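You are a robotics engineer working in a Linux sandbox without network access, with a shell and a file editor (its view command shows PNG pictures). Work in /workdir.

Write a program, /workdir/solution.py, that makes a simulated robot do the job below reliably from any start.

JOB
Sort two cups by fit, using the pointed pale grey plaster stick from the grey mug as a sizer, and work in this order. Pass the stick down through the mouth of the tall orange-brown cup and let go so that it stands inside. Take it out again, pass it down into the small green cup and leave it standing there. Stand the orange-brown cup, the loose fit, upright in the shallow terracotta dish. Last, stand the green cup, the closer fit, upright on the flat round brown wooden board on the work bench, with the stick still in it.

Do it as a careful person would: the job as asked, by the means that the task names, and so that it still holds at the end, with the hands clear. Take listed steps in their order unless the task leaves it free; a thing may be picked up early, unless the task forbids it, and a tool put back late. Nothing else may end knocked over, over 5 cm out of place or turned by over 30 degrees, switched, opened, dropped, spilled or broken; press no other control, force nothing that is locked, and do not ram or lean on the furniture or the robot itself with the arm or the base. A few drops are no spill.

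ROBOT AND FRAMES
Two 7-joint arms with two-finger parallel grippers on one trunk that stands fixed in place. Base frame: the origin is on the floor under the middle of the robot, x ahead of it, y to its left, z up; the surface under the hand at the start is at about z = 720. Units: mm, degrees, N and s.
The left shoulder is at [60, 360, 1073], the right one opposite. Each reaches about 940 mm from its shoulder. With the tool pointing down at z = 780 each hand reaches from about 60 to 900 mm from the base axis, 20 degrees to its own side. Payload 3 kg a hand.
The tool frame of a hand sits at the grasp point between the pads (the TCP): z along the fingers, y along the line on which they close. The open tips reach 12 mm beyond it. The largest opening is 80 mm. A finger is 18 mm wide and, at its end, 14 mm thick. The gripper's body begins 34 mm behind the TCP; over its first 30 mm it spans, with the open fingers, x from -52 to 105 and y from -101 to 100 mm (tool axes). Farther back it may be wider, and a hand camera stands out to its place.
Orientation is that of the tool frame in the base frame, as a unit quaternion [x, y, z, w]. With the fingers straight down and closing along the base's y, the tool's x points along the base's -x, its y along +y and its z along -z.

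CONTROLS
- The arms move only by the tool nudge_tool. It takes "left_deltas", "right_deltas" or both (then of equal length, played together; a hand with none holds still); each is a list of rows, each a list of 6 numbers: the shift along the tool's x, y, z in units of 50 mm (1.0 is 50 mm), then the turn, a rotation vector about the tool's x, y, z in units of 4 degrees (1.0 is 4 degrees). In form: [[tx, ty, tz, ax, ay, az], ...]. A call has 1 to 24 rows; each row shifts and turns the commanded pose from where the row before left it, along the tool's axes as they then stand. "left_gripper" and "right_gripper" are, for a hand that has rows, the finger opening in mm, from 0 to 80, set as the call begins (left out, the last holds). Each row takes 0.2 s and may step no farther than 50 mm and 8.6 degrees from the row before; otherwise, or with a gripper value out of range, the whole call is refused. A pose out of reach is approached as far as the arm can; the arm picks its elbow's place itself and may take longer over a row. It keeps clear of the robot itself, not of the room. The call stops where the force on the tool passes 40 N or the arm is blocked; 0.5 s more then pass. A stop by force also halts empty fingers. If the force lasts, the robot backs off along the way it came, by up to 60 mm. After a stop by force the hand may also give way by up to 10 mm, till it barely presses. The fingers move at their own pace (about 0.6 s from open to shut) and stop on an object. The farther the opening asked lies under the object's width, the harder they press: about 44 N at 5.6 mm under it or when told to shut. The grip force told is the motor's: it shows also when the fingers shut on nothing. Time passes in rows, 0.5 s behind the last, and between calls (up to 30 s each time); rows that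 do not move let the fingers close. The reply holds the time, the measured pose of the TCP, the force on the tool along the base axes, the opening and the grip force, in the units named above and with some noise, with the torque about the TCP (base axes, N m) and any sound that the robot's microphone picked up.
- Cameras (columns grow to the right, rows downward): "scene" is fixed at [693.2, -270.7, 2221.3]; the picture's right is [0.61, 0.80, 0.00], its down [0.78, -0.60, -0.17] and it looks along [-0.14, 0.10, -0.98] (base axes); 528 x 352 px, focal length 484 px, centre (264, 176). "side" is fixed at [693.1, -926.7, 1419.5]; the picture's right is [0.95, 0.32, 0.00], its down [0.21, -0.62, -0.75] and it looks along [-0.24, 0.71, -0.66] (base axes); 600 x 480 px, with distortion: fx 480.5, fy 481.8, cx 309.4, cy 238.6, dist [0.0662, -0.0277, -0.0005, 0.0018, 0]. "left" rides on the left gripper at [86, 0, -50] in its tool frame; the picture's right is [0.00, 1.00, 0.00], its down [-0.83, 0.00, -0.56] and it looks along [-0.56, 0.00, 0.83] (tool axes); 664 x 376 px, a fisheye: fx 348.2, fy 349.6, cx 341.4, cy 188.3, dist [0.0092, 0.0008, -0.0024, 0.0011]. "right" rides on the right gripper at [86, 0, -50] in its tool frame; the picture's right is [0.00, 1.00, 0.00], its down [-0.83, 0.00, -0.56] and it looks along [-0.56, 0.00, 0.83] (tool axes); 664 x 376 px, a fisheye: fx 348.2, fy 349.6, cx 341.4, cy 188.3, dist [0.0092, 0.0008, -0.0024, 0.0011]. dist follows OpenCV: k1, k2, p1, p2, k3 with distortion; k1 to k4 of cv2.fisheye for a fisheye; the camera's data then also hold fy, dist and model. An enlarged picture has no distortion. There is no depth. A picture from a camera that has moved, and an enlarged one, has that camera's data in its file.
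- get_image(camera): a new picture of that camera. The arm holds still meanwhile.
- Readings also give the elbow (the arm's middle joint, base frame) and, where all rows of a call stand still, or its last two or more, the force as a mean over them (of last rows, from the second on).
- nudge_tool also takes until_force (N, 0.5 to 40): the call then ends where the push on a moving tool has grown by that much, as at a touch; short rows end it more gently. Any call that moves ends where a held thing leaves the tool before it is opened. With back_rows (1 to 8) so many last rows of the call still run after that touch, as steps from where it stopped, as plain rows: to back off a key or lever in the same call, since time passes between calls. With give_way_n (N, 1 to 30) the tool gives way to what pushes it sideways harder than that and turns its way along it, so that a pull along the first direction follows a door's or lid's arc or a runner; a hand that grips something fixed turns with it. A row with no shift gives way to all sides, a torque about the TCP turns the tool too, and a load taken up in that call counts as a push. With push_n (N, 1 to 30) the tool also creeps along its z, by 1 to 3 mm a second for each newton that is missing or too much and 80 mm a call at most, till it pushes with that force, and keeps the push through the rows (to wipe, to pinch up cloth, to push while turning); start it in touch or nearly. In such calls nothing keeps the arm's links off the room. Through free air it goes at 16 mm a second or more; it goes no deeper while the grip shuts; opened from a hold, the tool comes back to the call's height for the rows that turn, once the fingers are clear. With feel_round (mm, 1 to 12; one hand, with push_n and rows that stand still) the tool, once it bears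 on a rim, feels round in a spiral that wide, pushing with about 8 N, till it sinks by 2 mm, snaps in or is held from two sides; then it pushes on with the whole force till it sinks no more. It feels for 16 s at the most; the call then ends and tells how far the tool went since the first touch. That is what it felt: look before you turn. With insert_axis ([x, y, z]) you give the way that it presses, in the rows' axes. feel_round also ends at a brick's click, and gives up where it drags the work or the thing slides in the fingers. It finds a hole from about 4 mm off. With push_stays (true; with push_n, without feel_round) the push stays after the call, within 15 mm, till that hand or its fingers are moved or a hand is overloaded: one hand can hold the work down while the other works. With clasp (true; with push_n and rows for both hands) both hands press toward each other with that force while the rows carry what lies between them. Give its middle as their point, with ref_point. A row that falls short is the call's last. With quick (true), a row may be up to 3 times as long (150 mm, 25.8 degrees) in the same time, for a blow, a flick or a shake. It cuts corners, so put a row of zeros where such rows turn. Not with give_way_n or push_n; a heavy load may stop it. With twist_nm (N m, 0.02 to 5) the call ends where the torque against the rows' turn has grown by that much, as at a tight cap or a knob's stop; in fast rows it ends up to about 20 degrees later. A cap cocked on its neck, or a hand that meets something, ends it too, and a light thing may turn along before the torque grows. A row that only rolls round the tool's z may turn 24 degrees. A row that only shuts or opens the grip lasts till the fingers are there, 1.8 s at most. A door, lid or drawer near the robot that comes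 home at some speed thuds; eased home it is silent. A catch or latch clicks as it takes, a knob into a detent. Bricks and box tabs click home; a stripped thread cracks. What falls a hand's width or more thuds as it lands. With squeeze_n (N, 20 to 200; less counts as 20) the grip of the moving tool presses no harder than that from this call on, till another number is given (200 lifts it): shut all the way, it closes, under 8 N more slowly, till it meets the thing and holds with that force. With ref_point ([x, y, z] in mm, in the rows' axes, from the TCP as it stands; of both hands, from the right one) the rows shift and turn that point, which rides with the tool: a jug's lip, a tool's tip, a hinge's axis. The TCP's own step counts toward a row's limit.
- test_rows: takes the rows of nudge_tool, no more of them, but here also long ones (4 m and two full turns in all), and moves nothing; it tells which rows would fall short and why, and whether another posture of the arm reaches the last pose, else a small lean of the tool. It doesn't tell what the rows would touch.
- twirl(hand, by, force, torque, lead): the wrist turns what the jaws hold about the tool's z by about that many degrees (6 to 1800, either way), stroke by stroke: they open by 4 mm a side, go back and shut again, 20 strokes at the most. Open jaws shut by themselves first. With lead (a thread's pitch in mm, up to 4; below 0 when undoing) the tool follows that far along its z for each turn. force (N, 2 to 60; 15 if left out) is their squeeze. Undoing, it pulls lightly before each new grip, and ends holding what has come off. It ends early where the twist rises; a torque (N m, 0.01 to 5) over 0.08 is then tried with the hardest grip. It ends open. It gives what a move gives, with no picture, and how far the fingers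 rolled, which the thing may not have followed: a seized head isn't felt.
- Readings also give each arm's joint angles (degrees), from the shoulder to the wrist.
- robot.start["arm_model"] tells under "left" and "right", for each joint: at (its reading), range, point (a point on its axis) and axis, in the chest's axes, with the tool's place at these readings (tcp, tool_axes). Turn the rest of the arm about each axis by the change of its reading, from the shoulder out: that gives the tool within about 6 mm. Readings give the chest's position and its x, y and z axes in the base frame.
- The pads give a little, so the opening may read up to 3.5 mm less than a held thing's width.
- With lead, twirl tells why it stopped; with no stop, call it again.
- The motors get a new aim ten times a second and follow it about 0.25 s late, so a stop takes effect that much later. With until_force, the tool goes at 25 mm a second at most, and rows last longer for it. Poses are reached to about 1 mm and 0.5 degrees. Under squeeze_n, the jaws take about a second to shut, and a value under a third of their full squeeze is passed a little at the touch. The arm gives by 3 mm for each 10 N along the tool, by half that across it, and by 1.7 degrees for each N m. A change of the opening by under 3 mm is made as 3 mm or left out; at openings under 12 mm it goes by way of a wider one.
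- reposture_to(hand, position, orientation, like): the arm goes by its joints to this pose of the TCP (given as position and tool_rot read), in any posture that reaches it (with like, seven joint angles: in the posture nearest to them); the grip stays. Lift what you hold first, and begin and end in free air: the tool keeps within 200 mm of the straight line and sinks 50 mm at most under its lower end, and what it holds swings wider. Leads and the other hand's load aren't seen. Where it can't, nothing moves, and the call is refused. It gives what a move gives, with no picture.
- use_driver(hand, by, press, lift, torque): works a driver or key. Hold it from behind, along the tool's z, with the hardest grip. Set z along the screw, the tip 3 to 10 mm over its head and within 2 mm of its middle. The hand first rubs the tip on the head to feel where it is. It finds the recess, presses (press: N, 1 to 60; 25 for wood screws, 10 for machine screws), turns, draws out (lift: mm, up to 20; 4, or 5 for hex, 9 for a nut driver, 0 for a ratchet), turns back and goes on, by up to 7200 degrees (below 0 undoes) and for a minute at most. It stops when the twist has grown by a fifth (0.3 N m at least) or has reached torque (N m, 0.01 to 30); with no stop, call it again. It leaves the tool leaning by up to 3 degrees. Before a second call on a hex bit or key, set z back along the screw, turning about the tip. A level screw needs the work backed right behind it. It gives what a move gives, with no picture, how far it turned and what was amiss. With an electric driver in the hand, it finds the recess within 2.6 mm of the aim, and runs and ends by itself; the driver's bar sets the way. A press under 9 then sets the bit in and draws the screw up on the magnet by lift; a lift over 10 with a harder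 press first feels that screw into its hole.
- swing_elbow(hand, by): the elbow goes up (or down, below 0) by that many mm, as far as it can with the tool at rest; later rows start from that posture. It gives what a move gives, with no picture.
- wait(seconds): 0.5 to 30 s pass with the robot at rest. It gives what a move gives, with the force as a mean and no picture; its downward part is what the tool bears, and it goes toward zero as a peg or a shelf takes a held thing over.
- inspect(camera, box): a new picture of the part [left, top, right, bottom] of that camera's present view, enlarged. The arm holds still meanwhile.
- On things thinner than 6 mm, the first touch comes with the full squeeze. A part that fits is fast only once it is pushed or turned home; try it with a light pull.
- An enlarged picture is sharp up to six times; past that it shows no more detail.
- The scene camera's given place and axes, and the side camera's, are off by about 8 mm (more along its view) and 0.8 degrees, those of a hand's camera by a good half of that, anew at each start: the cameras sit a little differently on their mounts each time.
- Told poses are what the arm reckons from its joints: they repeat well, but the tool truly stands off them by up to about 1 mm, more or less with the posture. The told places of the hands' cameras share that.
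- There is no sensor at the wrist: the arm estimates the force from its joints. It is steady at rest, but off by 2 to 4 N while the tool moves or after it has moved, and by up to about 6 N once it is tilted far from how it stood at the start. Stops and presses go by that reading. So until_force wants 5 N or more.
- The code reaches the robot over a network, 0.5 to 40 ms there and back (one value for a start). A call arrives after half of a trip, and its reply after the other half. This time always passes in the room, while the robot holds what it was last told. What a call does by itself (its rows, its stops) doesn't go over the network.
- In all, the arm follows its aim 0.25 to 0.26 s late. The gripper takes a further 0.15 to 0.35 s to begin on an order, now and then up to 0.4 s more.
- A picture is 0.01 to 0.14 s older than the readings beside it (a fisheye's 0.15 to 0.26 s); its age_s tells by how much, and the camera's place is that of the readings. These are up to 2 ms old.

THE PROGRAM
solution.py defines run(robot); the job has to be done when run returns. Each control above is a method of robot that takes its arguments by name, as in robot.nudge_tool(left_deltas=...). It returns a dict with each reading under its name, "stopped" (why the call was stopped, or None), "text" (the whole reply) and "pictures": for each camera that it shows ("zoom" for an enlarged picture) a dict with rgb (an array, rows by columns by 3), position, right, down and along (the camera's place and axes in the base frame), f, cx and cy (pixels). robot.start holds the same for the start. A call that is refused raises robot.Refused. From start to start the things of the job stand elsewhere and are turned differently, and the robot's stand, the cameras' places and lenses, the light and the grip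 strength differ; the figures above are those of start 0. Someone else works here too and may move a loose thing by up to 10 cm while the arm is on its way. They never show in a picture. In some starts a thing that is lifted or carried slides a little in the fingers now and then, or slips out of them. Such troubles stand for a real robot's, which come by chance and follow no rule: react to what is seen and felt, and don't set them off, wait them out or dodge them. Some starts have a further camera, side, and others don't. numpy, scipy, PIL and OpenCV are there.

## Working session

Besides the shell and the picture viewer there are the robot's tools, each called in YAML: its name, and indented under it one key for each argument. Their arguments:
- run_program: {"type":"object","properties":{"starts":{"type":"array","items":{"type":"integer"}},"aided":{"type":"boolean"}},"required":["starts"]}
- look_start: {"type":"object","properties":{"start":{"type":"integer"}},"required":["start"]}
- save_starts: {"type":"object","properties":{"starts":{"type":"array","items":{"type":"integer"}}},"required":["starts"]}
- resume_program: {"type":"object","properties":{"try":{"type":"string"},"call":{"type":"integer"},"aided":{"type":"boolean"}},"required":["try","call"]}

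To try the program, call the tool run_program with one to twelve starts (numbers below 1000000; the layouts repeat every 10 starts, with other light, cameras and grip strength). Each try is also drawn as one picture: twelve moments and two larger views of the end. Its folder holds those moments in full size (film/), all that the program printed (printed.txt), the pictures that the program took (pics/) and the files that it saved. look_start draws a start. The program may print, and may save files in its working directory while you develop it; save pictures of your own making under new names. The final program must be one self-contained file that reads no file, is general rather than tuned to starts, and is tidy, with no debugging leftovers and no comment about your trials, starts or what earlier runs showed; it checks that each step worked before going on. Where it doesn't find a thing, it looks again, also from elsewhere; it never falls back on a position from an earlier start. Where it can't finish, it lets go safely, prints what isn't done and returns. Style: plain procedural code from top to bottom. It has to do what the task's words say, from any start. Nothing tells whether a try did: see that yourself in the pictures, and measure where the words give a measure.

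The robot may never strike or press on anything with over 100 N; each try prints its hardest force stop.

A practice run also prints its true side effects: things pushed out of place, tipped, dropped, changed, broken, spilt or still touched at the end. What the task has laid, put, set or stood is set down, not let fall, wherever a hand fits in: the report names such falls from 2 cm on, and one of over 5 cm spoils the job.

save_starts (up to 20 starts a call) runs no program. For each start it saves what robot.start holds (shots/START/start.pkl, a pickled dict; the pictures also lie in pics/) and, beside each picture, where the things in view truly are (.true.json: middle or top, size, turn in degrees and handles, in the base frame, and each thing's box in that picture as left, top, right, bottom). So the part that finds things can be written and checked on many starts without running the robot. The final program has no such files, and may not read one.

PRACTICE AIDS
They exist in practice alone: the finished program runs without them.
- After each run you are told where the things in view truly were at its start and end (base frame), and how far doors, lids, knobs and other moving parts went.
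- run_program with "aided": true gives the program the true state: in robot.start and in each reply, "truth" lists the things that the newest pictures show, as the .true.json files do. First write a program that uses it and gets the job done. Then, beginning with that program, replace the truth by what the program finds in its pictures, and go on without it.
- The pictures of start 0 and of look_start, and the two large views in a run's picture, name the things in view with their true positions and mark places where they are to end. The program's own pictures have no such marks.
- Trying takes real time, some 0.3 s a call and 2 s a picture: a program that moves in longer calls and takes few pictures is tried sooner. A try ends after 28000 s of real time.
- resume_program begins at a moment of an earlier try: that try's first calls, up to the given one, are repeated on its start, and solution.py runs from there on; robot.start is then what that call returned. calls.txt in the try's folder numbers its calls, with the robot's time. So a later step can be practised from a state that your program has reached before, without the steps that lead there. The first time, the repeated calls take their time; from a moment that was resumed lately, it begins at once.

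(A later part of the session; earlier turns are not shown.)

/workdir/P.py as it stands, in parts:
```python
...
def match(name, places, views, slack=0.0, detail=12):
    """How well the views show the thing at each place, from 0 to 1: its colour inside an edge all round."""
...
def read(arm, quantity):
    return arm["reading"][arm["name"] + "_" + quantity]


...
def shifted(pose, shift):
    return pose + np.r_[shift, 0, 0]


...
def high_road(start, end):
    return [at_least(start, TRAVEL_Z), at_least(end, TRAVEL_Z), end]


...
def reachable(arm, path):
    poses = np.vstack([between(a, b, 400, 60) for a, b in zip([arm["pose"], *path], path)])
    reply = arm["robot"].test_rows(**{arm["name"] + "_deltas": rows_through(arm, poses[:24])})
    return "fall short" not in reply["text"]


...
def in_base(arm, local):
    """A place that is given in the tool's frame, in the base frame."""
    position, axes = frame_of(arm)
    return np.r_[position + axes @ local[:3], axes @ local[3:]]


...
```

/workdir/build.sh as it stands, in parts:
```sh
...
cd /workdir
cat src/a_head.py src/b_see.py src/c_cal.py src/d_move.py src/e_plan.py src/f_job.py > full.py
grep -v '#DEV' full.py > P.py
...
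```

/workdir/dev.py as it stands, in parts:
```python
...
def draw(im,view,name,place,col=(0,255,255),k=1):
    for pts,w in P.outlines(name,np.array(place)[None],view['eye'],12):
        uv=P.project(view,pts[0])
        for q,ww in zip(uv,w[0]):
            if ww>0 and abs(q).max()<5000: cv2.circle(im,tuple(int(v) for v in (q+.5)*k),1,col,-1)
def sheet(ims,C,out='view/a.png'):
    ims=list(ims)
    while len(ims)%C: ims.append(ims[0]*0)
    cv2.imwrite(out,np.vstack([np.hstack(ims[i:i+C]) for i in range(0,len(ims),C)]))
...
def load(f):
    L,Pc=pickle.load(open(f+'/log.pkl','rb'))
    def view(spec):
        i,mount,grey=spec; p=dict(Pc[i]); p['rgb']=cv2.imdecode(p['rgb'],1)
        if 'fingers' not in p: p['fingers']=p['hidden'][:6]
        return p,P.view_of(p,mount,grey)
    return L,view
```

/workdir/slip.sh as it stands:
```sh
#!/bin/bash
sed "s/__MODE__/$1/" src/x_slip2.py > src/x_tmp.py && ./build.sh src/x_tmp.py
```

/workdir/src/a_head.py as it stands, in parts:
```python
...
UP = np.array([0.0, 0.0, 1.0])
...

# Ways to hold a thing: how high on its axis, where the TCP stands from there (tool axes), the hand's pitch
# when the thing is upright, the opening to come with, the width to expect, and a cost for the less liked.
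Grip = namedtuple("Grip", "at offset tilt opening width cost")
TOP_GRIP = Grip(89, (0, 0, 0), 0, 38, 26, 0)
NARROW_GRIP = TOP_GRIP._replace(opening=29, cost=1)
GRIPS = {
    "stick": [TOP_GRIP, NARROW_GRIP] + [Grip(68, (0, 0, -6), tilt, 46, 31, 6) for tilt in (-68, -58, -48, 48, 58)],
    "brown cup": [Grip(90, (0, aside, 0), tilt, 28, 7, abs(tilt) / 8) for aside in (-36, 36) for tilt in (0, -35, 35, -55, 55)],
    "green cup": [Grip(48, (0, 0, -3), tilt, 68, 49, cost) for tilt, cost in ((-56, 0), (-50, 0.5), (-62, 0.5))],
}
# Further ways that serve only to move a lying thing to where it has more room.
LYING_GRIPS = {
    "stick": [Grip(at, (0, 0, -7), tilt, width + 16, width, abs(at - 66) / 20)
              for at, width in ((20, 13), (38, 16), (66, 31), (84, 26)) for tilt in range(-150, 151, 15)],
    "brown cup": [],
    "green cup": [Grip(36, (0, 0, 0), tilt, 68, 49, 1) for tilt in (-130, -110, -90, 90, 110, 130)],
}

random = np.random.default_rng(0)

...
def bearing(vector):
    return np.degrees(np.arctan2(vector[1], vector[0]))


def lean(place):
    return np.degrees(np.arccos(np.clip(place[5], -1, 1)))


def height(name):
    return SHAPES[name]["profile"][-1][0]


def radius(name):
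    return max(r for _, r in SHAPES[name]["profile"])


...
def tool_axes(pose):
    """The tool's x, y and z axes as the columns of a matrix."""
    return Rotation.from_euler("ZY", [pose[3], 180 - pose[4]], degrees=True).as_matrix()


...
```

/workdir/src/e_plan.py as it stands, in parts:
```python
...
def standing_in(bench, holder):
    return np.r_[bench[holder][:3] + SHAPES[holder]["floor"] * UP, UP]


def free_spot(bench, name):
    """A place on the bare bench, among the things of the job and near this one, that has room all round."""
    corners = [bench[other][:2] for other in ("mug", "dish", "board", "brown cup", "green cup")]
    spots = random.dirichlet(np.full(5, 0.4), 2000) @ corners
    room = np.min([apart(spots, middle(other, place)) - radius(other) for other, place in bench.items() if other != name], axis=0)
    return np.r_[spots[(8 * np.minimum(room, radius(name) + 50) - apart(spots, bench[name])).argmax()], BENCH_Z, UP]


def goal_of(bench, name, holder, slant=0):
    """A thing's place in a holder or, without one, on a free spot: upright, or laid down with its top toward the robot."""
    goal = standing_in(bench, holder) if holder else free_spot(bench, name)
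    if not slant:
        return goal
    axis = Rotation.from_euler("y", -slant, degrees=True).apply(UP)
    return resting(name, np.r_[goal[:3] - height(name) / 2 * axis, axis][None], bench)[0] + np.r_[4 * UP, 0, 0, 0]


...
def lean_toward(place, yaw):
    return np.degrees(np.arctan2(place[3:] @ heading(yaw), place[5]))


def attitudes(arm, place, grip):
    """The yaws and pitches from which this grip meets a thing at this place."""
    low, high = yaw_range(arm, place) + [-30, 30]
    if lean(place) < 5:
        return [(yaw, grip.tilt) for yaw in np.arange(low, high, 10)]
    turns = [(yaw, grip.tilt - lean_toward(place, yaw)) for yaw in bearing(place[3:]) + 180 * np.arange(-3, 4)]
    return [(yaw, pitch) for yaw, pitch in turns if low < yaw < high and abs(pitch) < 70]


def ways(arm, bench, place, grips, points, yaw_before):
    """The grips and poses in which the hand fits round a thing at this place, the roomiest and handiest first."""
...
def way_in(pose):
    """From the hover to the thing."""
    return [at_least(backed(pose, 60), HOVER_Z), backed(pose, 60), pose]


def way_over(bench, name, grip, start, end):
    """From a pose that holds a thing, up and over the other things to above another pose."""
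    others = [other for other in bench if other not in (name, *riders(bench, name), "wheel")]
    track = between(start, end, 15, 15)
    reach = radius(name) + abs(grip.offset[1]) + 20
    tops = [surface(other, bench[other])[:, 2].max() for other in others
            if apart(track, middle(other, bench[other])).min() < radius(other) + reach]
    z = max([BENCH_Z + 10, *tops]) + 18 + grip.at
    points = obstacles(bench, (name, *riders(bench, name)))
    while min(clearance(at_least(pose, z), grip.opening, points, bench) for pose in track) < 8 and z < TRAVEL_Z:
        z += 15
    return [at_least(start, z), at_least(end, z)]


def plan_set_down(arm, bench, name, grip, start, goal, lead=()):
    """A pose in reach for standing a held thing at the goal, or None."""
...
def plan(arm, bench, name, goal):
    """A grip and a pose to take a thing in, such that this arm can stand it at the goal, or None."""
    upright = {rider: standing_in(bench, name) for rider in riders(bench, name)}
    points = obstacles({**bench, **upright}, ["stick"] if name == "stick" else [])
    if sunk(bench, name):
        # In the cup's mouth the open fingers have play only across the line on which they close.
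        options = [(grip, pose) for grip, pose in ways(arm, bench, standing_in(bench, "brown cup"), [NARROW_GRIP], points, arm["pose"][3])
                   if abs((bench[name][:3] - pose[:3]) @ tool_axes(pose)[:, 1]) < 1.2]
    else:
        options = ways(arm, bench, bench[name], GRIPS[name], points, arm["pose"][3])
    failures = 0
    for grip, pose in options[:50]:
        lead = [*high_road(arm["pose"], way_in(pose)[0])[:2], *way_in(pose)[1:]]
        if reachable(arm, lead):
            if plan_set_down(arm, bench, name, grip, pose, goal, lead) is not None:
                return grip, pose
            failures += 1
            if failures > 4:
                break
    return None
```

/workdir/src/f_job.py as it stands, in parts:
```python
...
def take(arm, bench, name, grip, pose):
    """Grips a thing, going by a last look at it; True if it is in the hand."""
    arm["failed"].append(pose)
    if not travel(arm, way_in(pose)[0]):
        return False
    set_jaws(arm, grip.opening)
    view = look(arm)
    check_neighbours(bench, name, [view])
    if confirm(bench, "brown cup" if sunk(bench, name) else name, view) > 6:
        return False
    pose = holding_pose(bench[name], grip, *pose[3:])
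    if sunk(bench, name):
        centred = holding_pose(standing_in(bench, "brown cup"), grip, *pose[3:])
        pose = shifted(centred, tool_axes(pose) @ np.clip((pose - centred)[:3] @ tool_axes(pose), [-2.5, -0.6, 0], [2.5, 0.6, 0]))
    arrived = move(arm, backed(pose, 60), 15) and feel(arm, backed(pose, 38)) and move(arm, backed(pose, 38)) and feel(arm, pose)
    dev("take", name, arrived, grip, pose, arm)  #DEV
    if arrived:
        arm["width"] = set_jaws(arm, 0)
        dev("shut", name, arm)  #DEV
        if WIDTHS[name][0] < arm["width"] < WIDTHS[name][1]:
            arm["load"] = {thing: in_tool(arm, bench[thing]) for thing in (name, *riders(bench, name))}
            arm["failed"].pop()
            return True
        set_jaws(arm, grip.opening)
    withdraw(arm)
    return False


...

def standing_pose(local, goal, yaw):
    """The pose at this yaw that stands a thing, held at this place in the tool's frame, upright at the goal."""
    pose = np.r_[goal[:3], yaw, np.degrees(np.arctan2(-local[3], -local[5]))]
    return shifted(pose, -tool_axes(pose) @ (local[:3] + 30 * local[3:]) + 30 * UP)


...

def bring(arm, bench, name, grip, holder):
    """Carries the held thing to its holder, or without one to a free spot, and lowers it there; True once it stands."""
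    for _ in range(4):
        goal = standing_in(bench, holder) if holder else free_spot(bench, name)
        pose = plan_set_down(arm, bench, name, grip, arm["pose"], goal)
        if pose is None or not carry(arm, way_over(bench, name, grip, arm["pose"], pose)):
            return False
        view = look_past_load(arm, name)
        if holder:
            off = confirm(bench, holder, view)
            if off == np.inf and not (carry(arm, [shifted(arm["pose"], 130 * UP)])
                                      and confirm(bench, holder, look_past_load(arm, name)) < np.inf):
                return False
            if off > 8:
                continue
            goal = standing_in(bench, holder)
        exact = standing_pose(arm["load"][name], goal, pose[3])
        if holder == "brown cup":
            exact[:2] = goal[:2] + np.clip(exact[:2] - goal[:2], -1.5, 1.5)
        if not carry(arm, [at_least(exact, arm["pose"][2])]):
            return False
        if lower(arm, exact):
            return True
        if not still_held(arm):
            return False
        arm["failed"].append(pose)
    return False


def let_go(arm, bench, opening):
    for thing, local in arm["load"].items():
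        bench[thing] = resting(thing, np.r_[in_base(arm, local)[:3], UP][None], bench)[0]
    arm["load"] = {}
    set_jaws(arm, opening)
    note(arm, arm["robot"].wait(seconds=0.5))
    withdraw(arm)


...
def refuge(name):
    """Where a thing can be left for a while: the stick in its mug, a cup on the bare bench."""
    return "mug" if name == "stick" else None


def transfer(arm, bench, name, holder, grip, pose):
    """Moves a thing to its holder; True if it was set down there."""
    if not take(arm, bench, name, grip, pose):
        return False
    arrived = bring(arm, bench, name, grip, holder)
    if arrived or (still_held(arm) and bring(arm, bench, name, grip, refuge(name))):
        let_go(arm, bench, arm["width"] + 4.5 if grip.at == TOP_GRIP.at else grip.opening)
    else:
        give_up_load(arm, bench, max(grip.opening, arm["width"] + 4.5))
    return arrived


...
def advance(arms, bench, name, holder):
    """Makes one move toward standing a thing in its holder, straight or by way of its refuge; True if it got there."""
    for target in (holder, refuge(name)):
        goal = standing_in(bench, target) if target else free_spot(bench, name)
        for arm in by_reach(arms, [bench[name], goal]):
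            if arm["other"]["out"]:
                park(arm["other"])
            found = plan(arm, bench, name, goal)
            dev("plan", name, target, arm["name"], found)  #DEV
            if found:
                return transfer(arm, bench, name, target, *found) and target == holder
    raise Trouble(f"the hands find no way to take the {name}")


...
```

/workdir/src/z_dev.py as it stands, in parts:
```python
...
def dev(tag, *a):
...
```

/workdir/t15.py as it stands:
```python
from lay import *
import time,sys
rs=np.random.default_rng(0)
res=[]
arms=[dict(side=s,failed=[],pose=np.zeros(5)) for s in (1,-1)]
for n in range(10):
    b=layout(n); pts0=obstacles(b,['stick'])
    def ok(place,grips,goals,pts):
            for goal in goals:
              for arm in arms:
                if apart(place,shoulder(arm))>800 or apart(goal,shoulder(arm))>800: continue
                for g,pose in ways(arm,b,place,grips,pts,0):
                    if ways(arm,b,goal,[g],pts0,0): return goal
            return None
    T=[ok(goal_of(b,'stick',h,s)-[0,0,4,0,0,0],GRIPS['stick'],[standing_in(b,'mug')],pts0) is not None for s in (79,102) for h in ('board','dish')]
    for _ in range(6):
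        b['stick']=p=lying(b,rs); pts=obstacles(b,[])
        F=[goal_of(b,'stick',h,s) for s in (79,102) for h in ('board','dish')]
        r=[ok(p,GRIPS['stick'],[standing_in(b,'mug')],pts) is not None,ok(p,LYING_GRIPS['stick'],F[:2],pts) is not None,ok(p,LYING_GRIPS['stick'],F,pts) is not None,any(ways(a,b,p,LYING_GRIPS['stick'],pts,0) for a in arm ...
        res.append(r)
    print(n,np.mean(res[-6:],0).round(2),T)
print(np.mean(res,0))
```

```bash
cd /workdir && python - <<'EOF'
def sub(path, old, new):
    s = open(path).read()
    assert s.count(old) == 1, (path, old, s.count(old))
    open(path, 'w').write(s.replace(old, new))
s=open('src/a_head.py').read()
a=s.index('# Ways to hold a thing'); b=s.index('random = np.random')
s=s[:a]+'''# Ways to hold a thing: how high on its axis, where the TCP stands from there (tool axes), the hand's pitch
# when the thing is upright, the opening to come with, the width to expect, a cost for the less liked,
# and how far the jaws come askew to a lying thing, which they turn as they shut.
Grip = namedtuple("Grip", "at offset tilt opening width cost skew", defaults=[0])
TOP_GRIP = Grip(89, (0, 0, 0), 0, 38, 26, 0)
NARROW_GRIP = TOP_GRIP._replace(opening=29, cost=1)
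GRIPS = {
    "stick": [TOP_GRIP, NARROW_GRIP] + [Grip(68, (0, 0, -6), tilt, 46, 31, 6) for tilt in (-68, -58, -48, 48, 58)],
    "brown cup": [Grip(90, (0, aside, 0), tilt, 28, 7, abs(tilt) / 8) for aside in (-36, 36) for tilt in (0, -35, 35, -55, 55)],
    "green cup": [Grip(48, (0, 0, -3), tilt, 68, 49, cost) for tilt, cost in ((-56, 0), (-50, 0.5), (-62, 0.5))],
}
# These serve only to move a lying stick to where the hand has more room.
LYING_GRIPS = [Grip(at, (0, 0, -7), tilt, width + 16 + abs(skew) / 2.5, width, abs(at - 66) / 20 + abs(skew) / 8, skew)
               for at, width in ((20, 13), (38, 16), (66, 31), (84, 26))
               for tilt in range(-150, 151, 15) for skew in (0, -20, 20, -40, 40)]

'''+s[b:]
open('src/a_head.py','w').write(s)
sub('src/e_plan.py','''    turns = [(yaw, grip.tilt - lean_toward(place, yaw)) for yaw in bearing(place[3:]) + 180 * np.arange(-3, 4)]
''','''    yaws = bearing(place[3:]) + grip.skew + 180 * np.arange(-3, 4)
    turns = [(yaw, grip.tilt - lean_toward(place, yaw)) for yaw in yaws]
''')
sub('src/e_plan.py','''    reach = radius(name) + abs(grip.offset[1]) + 20
''','''    span = max(grip.at, height(name) - grip.at)
    reach = radius(name) + abs(grip.offset[1]) + 20 + span * abs(np.sin(np.radians(track[:, 4] - grip.tilt))).max()
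''')
sub('src/e_plan.py','''+ 18 + grip.at
''','''+ 18 + span
''')
sub('src/e_plan.py','''["stick"] if name == "stick" else [])''','''["stick"] if name == "stick" and lean(bench[name]) < 45 else [])''')
sub('src/e_plan.py','''        options = ways(arm, bench, bench[name], GRIPS[name], points, arm["pose"][3])
    failures = 0
    for grip, pose in options[:50]:
        lead = [*high_road(arm["pose"], way_in(pose)[0])[:2], *way_in(pose)[1:]]
        if reachable(arm, lead):
            if plan_set_down(arm, bench, name, grip, pose, goal, lead) is not None:
                return grip, pose
            failures += 1
            if failures > 4:
                break
    return None''','''        options = ways(arm, bench, bench[name], LYING_GRIPS if lean(goal) > 5 else GRIPS[name], points, arm["pose"][3])
    failures = []
    for grip, pose in options[:50]:
        lead = [*high_road(arm["pose"], way_in(pose)[0])[:2], *way_in(pose)[1:]]
        if failures.count(grip) < 2 and reachable(arm, lead):
            if plan_set_down(arm, bench, name, grip, pose, goal, lead) is not None:
                return grip, pose
            failures.append(grip)
    return None''')
sub('src/f_job.py','''if WIDTHS[name][0] < arm["width"] < WIDTHS[name][1]:''','''if abs(arm["width"] - grip.width) < 3 + grip.width / 7:''')
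sub('src/f_job.py','''def standing_pose(local, goal, yaw):
    """The pose at this yaw that stands a thing, held at this place in the tool's frame, upright at the goal."""
    pose = np.r_[goal[:3], yaw, np.degrees(np.arctan2(-local[3], -local[5]))]
    return shifted(pose, -tool_axes(pose) @ (local[:3] + 30 * local[3:]) + 30 * UP)
''','''def placing_pose(local, goal, yaw):
    """The pose at this yaw that puts a thing, held at this place in the tool's frame, at the goal."""
    pose = np.r_[goal[:3], yaw, np.degrees(np.arctan2(-local[3], -local[5])) - lean_toward(goal, yaw)]
    return shifted(pose, -tool_axes(pose) @ (local[:3] + 30 * local[3:]) + 30 * goal[3:])
''')
s=open('src/f_job.py').read().replace('standing_pose','placing_pose'); open('src/f_job.py','w').write(s)
sub('src/f_job.py','''def bring(arm, bench, name, grip, holder):
    """Carries the held thing to its holder, or without one to a free spot, and lowers it there; True once it stands."""
    for _ in range(4):
        goal = standing_in(bench, holder) if holder else free_spot(bench, name)
''','''def bring(arm, bench, name, grip, holder, slant=0):
    """Carries the held thing to its holder, or without one to a free spot, and lowers it there; True once it is down."""
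    for _ in range(4):
        goal = goal_of(bench, name, holder, slant)
''')
sub('src/f_job.py','''            goal = standing_in(bench, holder)
        exact''','''            goal = goal_of(bench, name, holder, slant)
        exact''')
sub('src/f_job.py','''np.r_[in_base(arm, local)[:3], UP][None]''','''in_base(arm, local)[None]''')
sub('src/f_job.py','''def transfer(arm, bench, name, holder, grip, pose):''','''def transfer(arm, bench, name, holder, slant, grip, pose):''')
sub('src/f_job.py','''    arrived = bring(arm, bench, name, grip, holder)''','''    arrived = bring(arm, bench, name, grip, holder, slant)''')
sub('src/f_job.py','''    for target in (holder, refuge(name)):
        goal = standing_in(bench, target) if target else free_spot(bench, name)
''','''    targets = [(holder, 0), (refuge(name), 0)]
    if name == "stick" and lean(bench[name]) > 45:
        targets += [(tray, slant) for slant in (79, 102) for tray in ("board", "dish")]
    for target, slant in targets:
        goal = goal_of(bench, name, target, slant)
''')
sub('src/f_job.py','''transfer(arm, bench, name, target, *found)''','''transfer(arm, bench, name, target, slant, *found)''')
EOF
./slip.sh "'stick', 2, 0, 0.45, 0.95"; sed -i "s/LYING_GRIPS\['stick'\]/LYING_GRIPS/g" t15.py; time python t15.py
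```

```text
0 [0.17 1.   1.   1.  ] [True, True, True, True]
1 [0.33 1.   1.   1.  ] [True, True, True, True]
2 [0.17 1.   1.   1.  ] [True, True, True, True]
3 [0.5  0.83 0.83 0.83] [True, True, True, True]
4 [0.5 1.  1.  1. ] [True, True, True, True]
5 [0.33 1.   1.   1.  ] [True, True, True, True]
6 [0.5  0.67 0.83 0.83] [True, True, True, True]
7 [0.17 1.   1.   1.  ] [True, True, True, True]
8 [0. 1. 1. 1.] [True, True, True, True]
9 [0.   0.83 1.   1.  ] [True, True, True, True]
[0.26666667 0.93333333 0.96666667 0.96666667]
real	4m19.300s
user	4m19.132s
sys	0m0.228s
```

run_program:
  starts: [31,33,36,38]
  aided: true

```text
start 31: the program ran to its end; ended at 380 s after 302 calls; force stops 0; side effects: plaster stopper on the floor; picture: runs/023_start31/film.png
truly, at the start (base frame, mm): plaster stopper middle [580.0, -50.0, 782.0], turned -90.0 degrees; brown bisque cup middle [513.0, -188.0, 769.0], turned -178.0 degrees; green cup middle [596.0, 62.0, 751.0], turned -171.0 degrees; terracotta dish middle [557.0, -526.0, 740.0], turned -126.0 degrees; round bat middle [657.0, 201.0, 724.0], turned -89.0 degrees; water pail middle [829.0, 358.0, 907.0], turned -90.0 degrees; wooden modeling stick middle [745.0, -440.0, 724.0], turned -85.0 degrees; rubber kidney rib middle [779.0, -282.0, 723.0], turned -110.0 degrees; banding wheel head middle [880.0, -470.0, 796.0], turned to -0.0 degrees (shut 0.0, open 360.0); grey mug middle [599.0, -50.0, 749.0], turned 0.0 degrees; wooden rib middle [773.0, -149.0, 723.0], turned -78.0 degrees
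truly, at the end (base frame, mm): plaster stopper middle [556.0, 95.0, 18.0], turned 119.0 degrees; brown bisque cup middle [513.0, -188.0, 769.0], turned -178.0 degrees; green cup middle [596.0, 62.0, 751.0], turned -171.0 degrees; terracotta dish middle [557.0, -526.0, 740.0], turned -126.0 degrees; round bat middle [657.0, 201.0, 724.0], turned -89.0 degrees
truly, parts that move: banding wheel head turns from 0 (shut) to 360 (open) degrees: -0 at the start, -1.7 to -0 on the way, -1.7 at the end; wheel speed knob turns from 0 (shut) to 200 (open) degrees: 0 at the start, 0 to 0 on the way, 0 at the end; wheel direction switch turns from 14 (shut) to -14 (open) degrees: 14 at the start, 14 to 14 on the way, 14 at the end; wheel power switch turns from 14 (shut) to -14 (open) degrees: 14 at the start, 14 to 14 on the way, 14 at the end; mister trigger turns from 0 (shut) to 20 (open) degrees: -0 at the start, -0 to -0 on the way, -0 at the end
Not done: standing the stick in the green cup.

start 33: the program ran to its end; ended at 425 s after 336 calls; force stops 0; side effects: none; picture: runs/023_start33/film.png
truly, at the start (base frame, mm): plaster stopper middle [580.0, -50.0, 782.0], turned -90.0 degrees; brown bisque cup middle [592.0, -197.0, 769.0], turned -83.0 degrees; green cup middle [480.0, 46.0, 751.0], turned 80.0 degrees; terracotta dish middle [562.0, -465.0, 740.0], turned 155.0 degrees; round bat middle [635.0, 306.0, 724.0], turned 83.0 degrees; water pail middle [829.0, 358.0, 907.0], turned -90.0 degrees; grey mug middle [599.0, -50.0, 749.0], turned 0.0 degrees; throwing sponge middle [780.0, -40.0, 732.0]; small porcelain lump middle [900.0, 101.0, 750.0]
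truly, at the end (base frame, mm): plaster stopper middle [479.0, 47.0, 783.0], turned 78.0 degrees; brown bisque cup middle [592.0, -197.0, 769.0], turned -83.0 degrees; green cup middle [480.0, 46.0, 751.0], turned 80.0 degrees; terracotta dish middle [562.0, -465.0, 740.0], turned 155.0 degrees; round bat middle [635.0, 306.0, 724.0], turned 83.0 degrees
truly, parts that move: wheel speed knob turns from 0 (shut) to 200 (open) degrees: 0 at the start, 0 to 0 on the way, 0 at the end; wheel direction switch turns from 14 (shut) to -14 (open) degrees: 14 at the start, 14 to 14 on the way, 14 at the end; wheel power switch turns from 14 (shut) to -14 (open) degrees: 14 at the start, 14 to 14 on the way, 14 at the end; banding wheel head turns from 0 (shut) to 360 (open) degrees: -0 at the start, -0 to -0 on the way, -0 at the end; mister trigger turns from 0 (shut) to 20 (open) degrees: -0 at the start, -0 to -0 on the way, -0 at the end
Done: the brown cup stands in the dish, the green cup with the stick on the board.

start 36: the program ran to its end; ended at 342 s after 274 calls; force stops 0; side effects: none; picture: runs/023_start36/film.png
truly, at the start (base frame, mm): plaster stopper middle [580.0, -50.0, 782.0], turned -90.0 degrees; brown bisque cup middle [624.0, -203.0, 769.0], turned -77.0 degrees; green cup middle [699.0, -4.0, 751.0], turned 140.0 degrees; terracotta dish middle [601.0, -487.0, 740.0], turned -3.0 degrees; round bat middle [612.0, 304.0, 724.0], turned -30.0 degrees; water pail middle [828.0, 358.0, 907.0], turned -90.0 degrees; grey mug middle [599.0, -50.0, 749.0], turned 0.0 degrees; rubber kidney rib middle [779.0, -282.0, 723.0], turned -110.0 degrees; wooden rib middle [773.0, -149.0, 723.0], turned -78.0 degrees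; throwing sponge middle [780.0, -40.0, 732.0]; wooden modeling stick middle [745.0, -440.0, 724.0], turned -85.0 degrees; small porcelain lump middle [900.0, 101.0, 750.0]
truly, at the end (base frame, mm): plaster stopper middle [697.0, -3.0, 783.0], turned 29.0 degrees; brown bisque cup middle [624.0, -203.0, 769.0], turned -77.0 degrees; green cup middle [699.0, -4.0, 751.0], turned 141.0 degrees; terracotta dish middle [601.0, -487.0, 740.0], turned -3.0 degrees; round bat middle [612.0, 304.0, 724.0], turned -30.0 degrees
truly, parts that move: wheel speed knob turns from 0 (shut) to 200 (open) degrees: 0 at the start, 0 to 0 on the way, 0 at the end; wheel direction switch turns from 14 (shut) to -14 (open) degrees: 14 at the start, 14 to 14 on the way, 14 at the end; wheel power switch turns from 14 (shut) to -14 (open) degrees: 14 at the start, 14 to 14 on the way, 14 at the end; banding wheel head turns from 0 (shut) to 360 (open) degrees: -0 at the start, -0 to -0 on the way, -0 at the end
Done: the brown cup stands in the dish, the green cup with the stick on the board.

start 38: the program ran to its end; ended at 496 s after 440 calls; force stops 0; side effects: none; picture: runs/023_start38/film.png
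truly, at the start (base frame, mm): plaster stopper middle [580.0, -50.0, 782.0], turned -90.0 degrees; brown bisque cup middle [640.0, -188.0, 769.0], turned 57.0 degrees; green cup middle [688.0, 85.0, 751.0], turned 108.0 degrees; terracotta dish middle [572.0, -425.0, 740.0], turned 8.0 degrees; round bat middle [576.0, 473.0, 724.0], turned -1.0 degrees; water pail middle [829.0, 358.0, 907.0], turned -90.0 degrees; grey mug middle [599.0, -50.0, 749.0], turned 0.0 degrees; wheel speed knob middle [822.0, 564.0, 836.0], turned to 0.0 degrees (shut 0.0, open 200.0)
truly, at the end (base frame, mm): plaster stopper middle [683.0, 84.0, 782.0], turned 67.0 degrees; brown bisque cup middle [640.0, -188.0, 769.0], turned 57.0 degrees; green cup middle [688.0, 85.0, 751.0], turned 108.0 degrees; terracotta dish middle [572.0, -425.0, 740.0], turned 8.0 degrees; round bat middle [576.0, 473.0, 724.0], turned -1.0 degrees
truly, parts that move: wheel speed knob turns from 0 (shut) to 200 (open) degrees: 0 at the start, 0 to 0 on the way, 0 at the end; wheel direction switch turns from 14 (shut) to -14 (open) degrees: 14 at the start, 14 to 14 on the way, 14 at the end; wheel power switch turns from 14 (shut) to -14 (open) degrees: 14 at the start, 14 to 14 on the way, 14 at the end; banding wheel head turns from 0 (shut) to 360 (open) degrees: -0 at the start, -0 to -0 on the way, -0 at the end; mister trigger turns from 0 (shut) to 20 (open) degrees: -0 at the start, -0 to -0 on the way, -0 at the end
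Done: the brown cup stands in the dish, the green cup with the stick on the board.
```

```bash
cd /workdir; cat > sh.sh <<'EOF'
#!/bin/bash
# short log
for f in "${@:2}"; do echo "== $f"; tail -n +$1 runs/$f/dev.txt | grep -v " None$" | sed -e 's/the force on the tool changed.*/TOUCH/' -e 's/  */ /g' -e 's/\[ /[/g' -e 's/ \]/]/g' | cut -c1-175; done
EOF
chmod +x sh.sh; ./sh.sh 14 023_start31 023_start38
```

```text
== 023_start31
87s c63 shut stick right [578.6 -51.3 815. 75.6 -0.3] w 25.6 27.8 F [-0.1, 0.1, -0.7] 
90s c66 DROP 5 16 right [564.5 -81.4 925.5 75.6 -0.3] w 30.8 0.1 F [0.5, -1.1, 1.1] 
103s c78 locate #8 brown cup [512.6 -189. 720.] 0.67 err [-0.4 -1. 0.] 
110s c84 locate #9 stick [576.4 -51.4 727.2] lean 17@44 0.68 err [-0.7 0.2 -0.3] tilt 18
110s c86 plan stick brown cup right (89, (0, 0, 0), 0, 38, 26, 0, 0) [595.3 -33. 812.3 44.3 -17.2]
117s c91 confirm tipped #10 stick [576.4 -51.4 727.2] lean 17@44 0.69 err [-0.7 0.2 -0.3] tilt 18
122s c95 take stick True (89, (0, 0, 0), 0, 38, 26, 0, 0) [595.3 -33. 812.3 44.3 -17.2] right [596.3 -33.1 811.9 44.3 -17.3] w 37.6 0.1 F [-0.2, -0.3, 1.4] 
124s c96 shut stick right [596.1 -33. 811.9 44.3 -17.3] w 25.6 27.5 F [1.2, -1.0, 0.9] 
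125s c98 carry failed right [595.5 -32.7 874.6 44.5 -16.8] w 17.3 0.0 F [0.2, 0.8, 2.4] the held thing left the tool; the commanded p
138s c110 locate #11 brown cup [512.5 -189. 720.] 0.68 err [-0.5 -1. 0.] 
146s c116 locate #12 stick [584.5 -34.4 727.9] lean 27@-118 0.63 err [-1.4 -1.9 1.8] tilt 32
146s c118 plan stick brown cup right (89, (0, 0, 0), 0, 38, 26, 0, 0) [565.6 -70.2 807.2 242.1 -27.]
157s c124 confirm tipped #13 stick [584.5 -34.4 727.9] lean 27@-118 0.70 err [-1.4 -1.9 1.8] tilt 32
163s c128 take stick True (89, (0, 0, 0), 0, 38, 26, 0, 0) [565.6 -70.2 807.2 242.1 -27.] right [565.5 -69.9 808.2 241.9 -26.9] w 37.8 0.0 F [-0.3, -1.1, 0.0] 
164s c129 shut stick right [565.6 -69.9 808. 241.8 -27.] w 24.5 26.6 F [-0.8, -1.1, -0.4] 
170s c134 held 0.48 #14 stick [515.9 -181.6 835.6] lean 4@-128 0.59 err [1.6 3.4 2.5] tilt 5
170s c134 confirm #15 brown cup [513.2 -188.9 720.] 0.60 err [0.2 -0.9 0.] 
179s c138 lower [512.8 -190.4 817.2 235.7 3.7] right [512.7 -190.5 819.7 235.9 3.5] w 23.9 25.2 F [-0.3, -1.7, 1.2] TOUCH
196s c155 peer #16 stick [511.7 -192.6 727.] 0.81 err [-0.3 -0.6 0.] 
196s c157 plan stick green cup right (89, (0, 0, 0), 0, 29, 26, 1, 0) [512.5 -188.8 816. 95.7 0.]
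204s c163 confirm #17 brown cup [512.7 -188.9 720.] 0.64 err [-0.3 -0.9 0.] 
209s c167 take stick True (89, (0, 0, 0), 0, 29, 26, 1, 0) [512.3 -191.5 816. 95.7 0.] right [513.3 -191.5 816. 95.9 0.] w 29.0 0.1 F [-0.1, 0.5, 1.4] 
211s c168 shut stick right [513.1 -191.7 815.7 95.9 -0.] w 26.1 28.0 F [0.3, -0.2, 0.4] 
215s c171 DROP 11 22 right [556.9 -55.7 924.7 94.3 -0.1] w 31.1 0.0 F [0.3, 0.4, 0.9] 
228s c183 locate #18 green cup [596.2 61.6 720.] 0.66 err [0.2 -0.4 0.] 
236s c189 locate #19 stick [655.5 -35.2 722.2] lean 31@-171 0.39 err [70.9 -134.9 752.1] tilt 102
243s c195 locate #20 stick [644. -28.2 721.7] lean 23@-149 0.32 err [69.2 -134.6 755.1] tilt 102
264s c211 hunt #21 stick [873.9 -483.9 723.] lean 45@-153 0.44 err [282.3 -596.7 744.3] tilt 102
276s c217 locate #22 stick [779.4 -505.8 721.4] lean 19@92 0.39 err [222.8 -582.3 756.2] tilt 102
276s c219 plan stick green cup right (89, (0, 0, 0), 0, 38, 26, 0, 0) [778.4 -476.3 805.4 92. -19.4]
283s c224 confirm tipped #23 stick [779.4 -505.8 721.4] lean 19@92 0.39 err [222.8 -582.3 756.2] tilt 102
288s c228 take stick False (89, (0, 0, 0), 0, 38, 26, 0, 0) [778.4 -476.3 805.4 92. -19.4] right [778.4 -472.9 817.1 92. -19.] w 38.2 0.0 F [0.6, 0.1, 0.7] TOUCH
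301s c238 locate #24 green cup [595.6 60.9 720.] 0.67 err [-0.4 -1.1 0.] 
310s c244 locate #25 stick [829.1 -500.9 722.7] lean 40@-55 0.42 err [293.9 -625.4 747.5] tilt 102
319s c252 locate #26 stick [852.1 -521.8 722.8] lean 41@-23 0.43 err [330.2 -631.2 746.8] tilt 102
319s c258 plan stick green cup right (68, (0, 0, -6), 58, 46, 31, 6, 0) [891.9 -538.6 779.6 -23. 16.7]
327s c263 confirm tipped #27 stick [852.1 -521.8 722.8] lean 41@-23 0.28 err [330.2 -631.2 746.8] tilt 102
338s c271 locate #28 green cup [595.5 61. 720.] 0.67 err [-0.5 -1. 0.] 
347s c279 locate #29 stick [799.1 -536.2 720.] 0.41 err [243.1 -631.2 758.] tilt 102
355s c285 locate #30 stick [828. -494.3 722.8] lean 42@110 0.43 err [259. -554.3 746.5] tilt 102
362s c291 locate #31 stick [817.9 -500.1 722.9] lean 43@-51 0.40 err [285.9 -624.8 745.8] tilt 102
372s c298 locate #32 stick [798.8 -497.8 721.5] lean 21@152 0.42 err [225.3 -583.6 755.9] tilt 102
Stopped: the stick cannot be made out.
Not done: standing the stick in the green cup.
== 023_start38
84s c63 shut stick right [580.8 -48.9 814.5 75.5 0.1] w 26.3 23.1 F [1.4, -0.4, -1.1] 
88s c66 DROP 8 16 right [614.1 -126.8 925.3 78.9 0.1] w 31.1 0.1 F [2.1, 1.6, 1.4] 
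101s c78 locate #8 brown cup [640.2 -188.3 720.] 0.66 err [0.2 -0.3 0.] 
108s c84 locate #9 stick [663. -110.1 720.7] lean 9@-104 0.47 err [-27.2 2.2 37.9] tilt 102
108s c86 plan stick brown cup right (89, (0, 0, 0), 0, 38, 26, 0, 0) [659.5 -123.9 808.5 75.7 9.3]
114s c91 confirm tipped #10 stick [663. -110.1 720.7] lean 9@-104 0.16 err [-27.2 2.2 37.9] tilt 102
121s c98 locate #11 brown cup [640.1 -188.2 720.] 0.65 err [0.1 -0.2 0.] 
128s c104 locate #12 stick [633.3 -114. 747.4] lean 100@-7 0.69 err [-0. -0.1 -0.7] tilt 102
133s c196 plan stick dish right (66, (0, 0, -7), 75, 47.0, 31, 0.0, 0) [700.7 -122.8 741.8 -7.4 -25.4]
148s c201 confirm tipped #13 stick [633.3 -114. 747.4] lean 100@-7 0.70 err [-0. -0.1 -0.7] tilt 102
154s c205 take stick True (66, (0, 0, -7), 75, 47.0, 31, 0.0, 0) [700.7 -122.8 741.8 -7.4 -25.4] right [701.3 -123. 741.5 -7.6 -25.2] w 47.2 0.2 F [1.8, -0.5, 1.2] 
156s c206 shut stick right [701.4 -123. 741.6 -7.5 -25.2] w 32.4 22.6 F [2.1, -1.1, 0.6] 
170s c212 held 0.28 #14 stick [622.2 -433.1 866.2] lean 62@172 0.66 err [1.3 -0.9 -1.4] tilt 81
170s c212 confirm #15 dish [571.7 -424.5 720.] 0.54 err [-0.3 0.5 0.] 
182s c217 lower [558.1 -419.9 752.7 180. -21.7] right [557.9 -419.8 750.6 180. -21.8] w 32.2 23.1 F [1.2, -0.3, 1.4] TOUCH
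197s c229 locate #16 brown cup [640.3 -188.3 720.] 0.65 err [0.3 -0.3 0.] 
205s c235 locate #17 stick [625.7 -425.9 752.9] lean 99@173 0.76 err [1.8 1.6 -1.2] tilt 102
209s c241 plan stick mug right (68, (0, 0, -6), -68, 46, 31, 6, 0) [556. -417.6 747. -6.8 31.3]
215s c246 confirm tipped #18 stick [625.7 -425.9 752.9] lean 99@173 0.75 err [1.8 1.6 -1.2] tilt 102
221s c250 take stick True (68, (0, 0, -6), -68, 46, 31, 6, 0) [556. -417.6 747. -6.8 31.3] right [555.7 -417.5 747.8 -6.7 31.3] w 47.3 0.1 F [-0.5, 0.1, 0.8] 
223s c251 shut stick right [556.2 -417.4 747.9 -6.7 31.3] w 32.6 23.0 F [0.3, -1.2, 0.5] 
237s c257 held 0.29 #19 stick [594.8 -54. 835.7] lean 10@162 0.50 err [5.6 1.9 -0.2] tilt 7
237s c257 confirm #20 mug [578.5 -48.6 720.] 0.40 err [-1.5 1.4 0.] 
248s c261 lower [570.2 -48.6 797.4 165.7 -58.] right [571. -48.9 795. 165.8 -58.5] w 32.2 22.1 F [1.3, 1.2, -0.1] TOUCH
262s c273 locate #21 brown cup [640.2 -188.4 720.] 0.67 err [0.2 -0.4 0.] 
269s c279 locate #22 stick [557.3 -57.6 728.2] lean 31@19 0.65 err [-1.2 -1.3 0.] tilt 32
269s c281 plan stick brown cup right (89, (0, 0, 0), 0, 38, 26, 0, 0) [601.1 -42.8 804.2 18.6 -31.3]
276s c286 confirm tipped #23 stick [557.3 -57.6 728.2] lean 31@19 0.73 err [-1.2 -1.3 0.] tilt 32
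282s c290 take stick True (89, (0, 0, 0), 0, 38, 26, 0, 0) [601.1 -42.8 804.2 18.6 -31.3] right [601.8 -43.1 804.5 18.8 -31.2] w 38.2 0.2 F [1.4, -0.2, -0.3] 
283s c291 shut stick right [601.6 -43.2 804.1 18.8 -31.2] w 26.3 23.2 F [1.3, -0.4, -0.4] 
289s c296 held 0.53 #24 stick [637.3 -184.5 837.2] lean 3@-62 0.60 err [-1.4 -0.8 1.1] tilt 3
289s c296 confirm #25 brown cup [640.2 -188.5 720.] 0.61 err [0.2 -0.5 0.] 
298s c300 lower [640.9 -189.2 816.1 21.5 0.] right [641.2 -188.9 816.6 21.3 0.] w 25.7 22.9 F [2.2, 0.1, 1.4] TOUCH
314s c317 peer #26 stick [639.3 -186.7 727.] 0.79 err [-0.7 1.3 0.] 
314s c319 plan stick green cup right (89, (0, 0, 0), 0, 29, 26, 1, 0) [640. -187.9 816. -8.5 0.]
322s c325 confirm #27 brown cup [639.7 -188.2 720.] 0.58 err [-0.3 -0.2 0.] 
327s c329 take stick True (89, (0, 0, 0), 0, 29, 26, 1, 0) [639. -187.5 816. -8.5 0.] right [639. -187.5 815.4 -8.5 -0.1] w 28.3 0.0 F [0.6, -0.2, 0.7] 
328s c330 shut stick right [639.1 -187.5 815.4 -8.5 -0.1] w 26.5 23.2 F [0.7, -0.2, 0.6] 
333s c333 DROP 9 23 right [657.7 -85.7 924.5 -8.9 -0.2] w 31.3 0.0 F [0.7, -1.3, 0.6] 
346s c345 locate #28 green cup [688. 85.3 720.] 0.62 err [0. 0.3 0.] 
354s c351 locate #29 stick [636.8 -107.5 749.5] lean 102@66 0.67 err [0.4 0.4 0.] tilt 102
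359s c355 plan stick board left (66, (0, 0, -7), 75, 47.0, 31, 0.0, 0) [664.7 -45.8 742.2 65.6 -26.9]
368s c360 confirm tipped #30 stick [636.8 -107.5 749.5] lean 102@66 0.71 err [0.4 0.4 0.] tilt 102
374s c364 take stick True (66, (0, 0, -7), 75, 47.0, 31, 0.0, 0) [664.7 -45.8 742.2 65.6 -26.9] left [664.9 -45.7 741.9 65.4 -26.7] w 47.0 0.2 F [0.6, 1.0, 2.6] 
376s c365 shut stick left [665. -45.9 742.3 65.4 -26.8] w 32.2 23.2 F [0.2, 0.7, 2.4] 
392s c372 held 0.42 #31 stick [633.8 473.9 847.6] lean 85@-179 0.50 err [0.1 0.2 -3.3] tilt 79
392s c372 confirm #32 board [576.8 472.5 720.] 0.53 err [0.8 -0.5 0.5] 
402s c376 lower [566.6 472.6 756.8 -180. -3.9] left [566.8 472.8 754.2 -180. -3.8] w 32.2 23.0 F [-0.4, 0.3, 2.0] TOUCH
417s c388 locate #33 green cup [688.1 84.6 720.] 0.62 err [0.1 -0.4 0.] 
425s c394 locate #34 stick [633. 476. 733.1] lean 77@-180 0.77 err [-0.6 1.8 1.8] tilt 78
425s c396 plan stick green cup left (68, (0, 0, -6), -48, 46, 31, 6, 0) [563.8 475.8 753.7 0.2 28.9]
432s c401 confirm tipped #35 stick [633. 476. 733.1] lean 77@-180 0.48 err [-0.6 1.8 1.8] tilt 78
438s c405 take stick True (68, (0, 0, -6), -48, 46, 31, 6, 0) [563.8 475.8 753.7 0.2 28.9] left [563.6 476. 753.7 0.2 28.8] w 47.3 0.1 F [-0.3, 1.2, 0.9] 
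440s c406 shut stick left [564.2 475.2 753.8 0.2 28.8] w 32.0 22.9 F [-0.2, 1.6, 0.3] 
454s c412 held 0.29 #36 stick [680.3 82.1 796.2] lean 8@17 0.47 err [-0.9 -1.5 -0.4] tilt 1
454s c412 confirm #37 green cup [688. 83.8 720.] 0.46 err [-0. -1.2 0.] 
462s c416 lower [681.2 81.4 797.4 -158.7 -56.7] left [681.1 81.5 797.9 -158.5 -56.9] w 32.0 22.6 F [0.2, 2.4, 1.0] TOUCH
476s c428 locate #38 stick [695.3 82.7 726.9] lean 13@-180 0.54 err [-0.2 -1.3 -0.5] tilt 14
490s c436 locate #39 brown cup [640.3 -188.1 720.] 0.66 err [0.3 -0.1 0.] 
Done: the brown cup stands in the dish, the green cup with the stick on the board.
```

```bash
cd /workdir && cat > v1.py <<'EOF'
import sys,dev,P,numpy as np,cv2
ims=[]
for spec in sys.argv[1:]:
    run,ks=spec.split(':'); L,view=dev.load('runs/'+run)
    for k in ks.split(','):
        e=L[int(k)]
        for s in e['views'][:2]:
            p,v=view(s); im=p['rgb'][:,:,::-1].copy(); im=(im*(0.6+0.4*v['free'][...,None])).astype(np.uint8)
            dev.draw(im,v,e['name'],e['place']); cv2.putText(im,f"{run} #{k} {e['tag']} {e['score']:.2f}",(5,15),0,0.5,(255,255,255),1); ims.append(im)
dev.sheet(ims,2)
EOF
python v1.py 023_start38:9,14,19,36,31
cat > st.py <<'EOF'
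import glob,re,collections,numpy as np,sys
S=collections.defaultdict(lambda:([],[]))
for f in sorted(glob.glob('runs/0*/dev.txt')):
    if f[5:8]<sys.argv[1]: continue
    for l in open(f):
        m=re.match(r'\d+s c\d+ (\D+?) ?[\d.]* #\d+ (\D+?) \[.*?\].* (-?\d\.\d\d) err \[(.*?)\]',l)
        if m:
            e=np.linalg.norm(np.array(m[4].split(),float)); S[m[1].strip(),m[2]][int(e>9)].append(float(m[3]))
for k in sorted(S):
    t,f=S[k]; print(k,len(t),'true low',sorted(t)[:5],'med',np.median(t) if t else None,'| false high',sorted(f)[-5:])
EOF
python st.py 015
```

```text
('confirm', 'board') 14 true low [0.42, 0.44, 0.47, 0.51, 0.53] med 0.56 | false high []
('confirm', 'brown cup') 122 true low [0.58, 0.59, 0.6, 0.6, 0.6] med 0.64 | false high []
('confirm', 'dish') 13 true low [0.54, 0.54, 0.54, 0.54, 0.55] med 0.56 | false high []
('confirm', 'green cup') 50 true low [0.46, 0.48, 0.49, 0.49, 0.49] med 0.52 | false high [0.03, 0.03]
('confirm', 'mug') 3 true low [0.0, 0.4, 0.51] med 0.4 | false high [0.21, 0.21, 0.24]
('confirm', 'stick') 62 true low [0.44, 0.46, 0.47, 0.48, 0.48] med 0.61 | false high []
('confirm tipped', 'stick') 32 true low [0.44, 0.45, 0.45, 0.45, 0.48] med 0.585 | false high [0.16, 0.28, 0.39]
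('down', 'stick') 25 true low [0.0, 0.0, 0.0, 0.0, 0.0] med 0.0 | false high [0.0]
('held', 'stick') 40 true low [0.37, 0.37, 0.42, 0.43, 0.44] med 0.55 | false high [0.49]
('hunt', 'board') 29 true low [0.55, 0.55, 0.58, 0.58, 0.58] med 0.62 | false high []
('hunt', 'brown cup') 29 true low [0.66, 0.67, 0.67, 0.67, 0.67] med 0.69 | false high []
('hunt', 'dish') 29 true low [0.62, 0.62, 0.62, 0.62, 0.63] med 0.64 | false high []
('hunt', 'green cup') 30 true low [0.49, 0.61, 0.61, 0.61, 0.62] med 0.635 | false high []
('hunt', 'stick') 30 true low [0.53, 0.57, 0.57, 0.58, 0.58] med 0.62 | false high [0.44]
('locate', 'brown cup') 47 true low [0.51, 0.51, 0.52, 0.52, 0.53] med 0.67 | false high []
('locate', 'dish') 1 true low [0.63] med 0.63 | false high []
('locate', 'green cup') 92 true low [0.32, 0.42, 0.43, 0.46, 0.47] med 0.5900000000000001 | false high []
('locate', 'stick') 168 true low [0.4, 0.41, 0.41, 0.42, 0.42] med 0.65 | false high [0.43, 0.44, 0.47, 0.49, 0.53]
('mug', 'mug') 29 true low [0.42, 0.43, 0.43, 0.43, 0.43] med 0.44 | false high []
('neighbour', 'mug') 0 true low [] med None | false high [0.27, 0.27, 0.32]
('peer', 'stick') 35 true low [0.79, 0.79, 0.79, 0.8, 0.8] med 0.81 | false high [-8.27, -8.26, -8.24, -8.22]
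```

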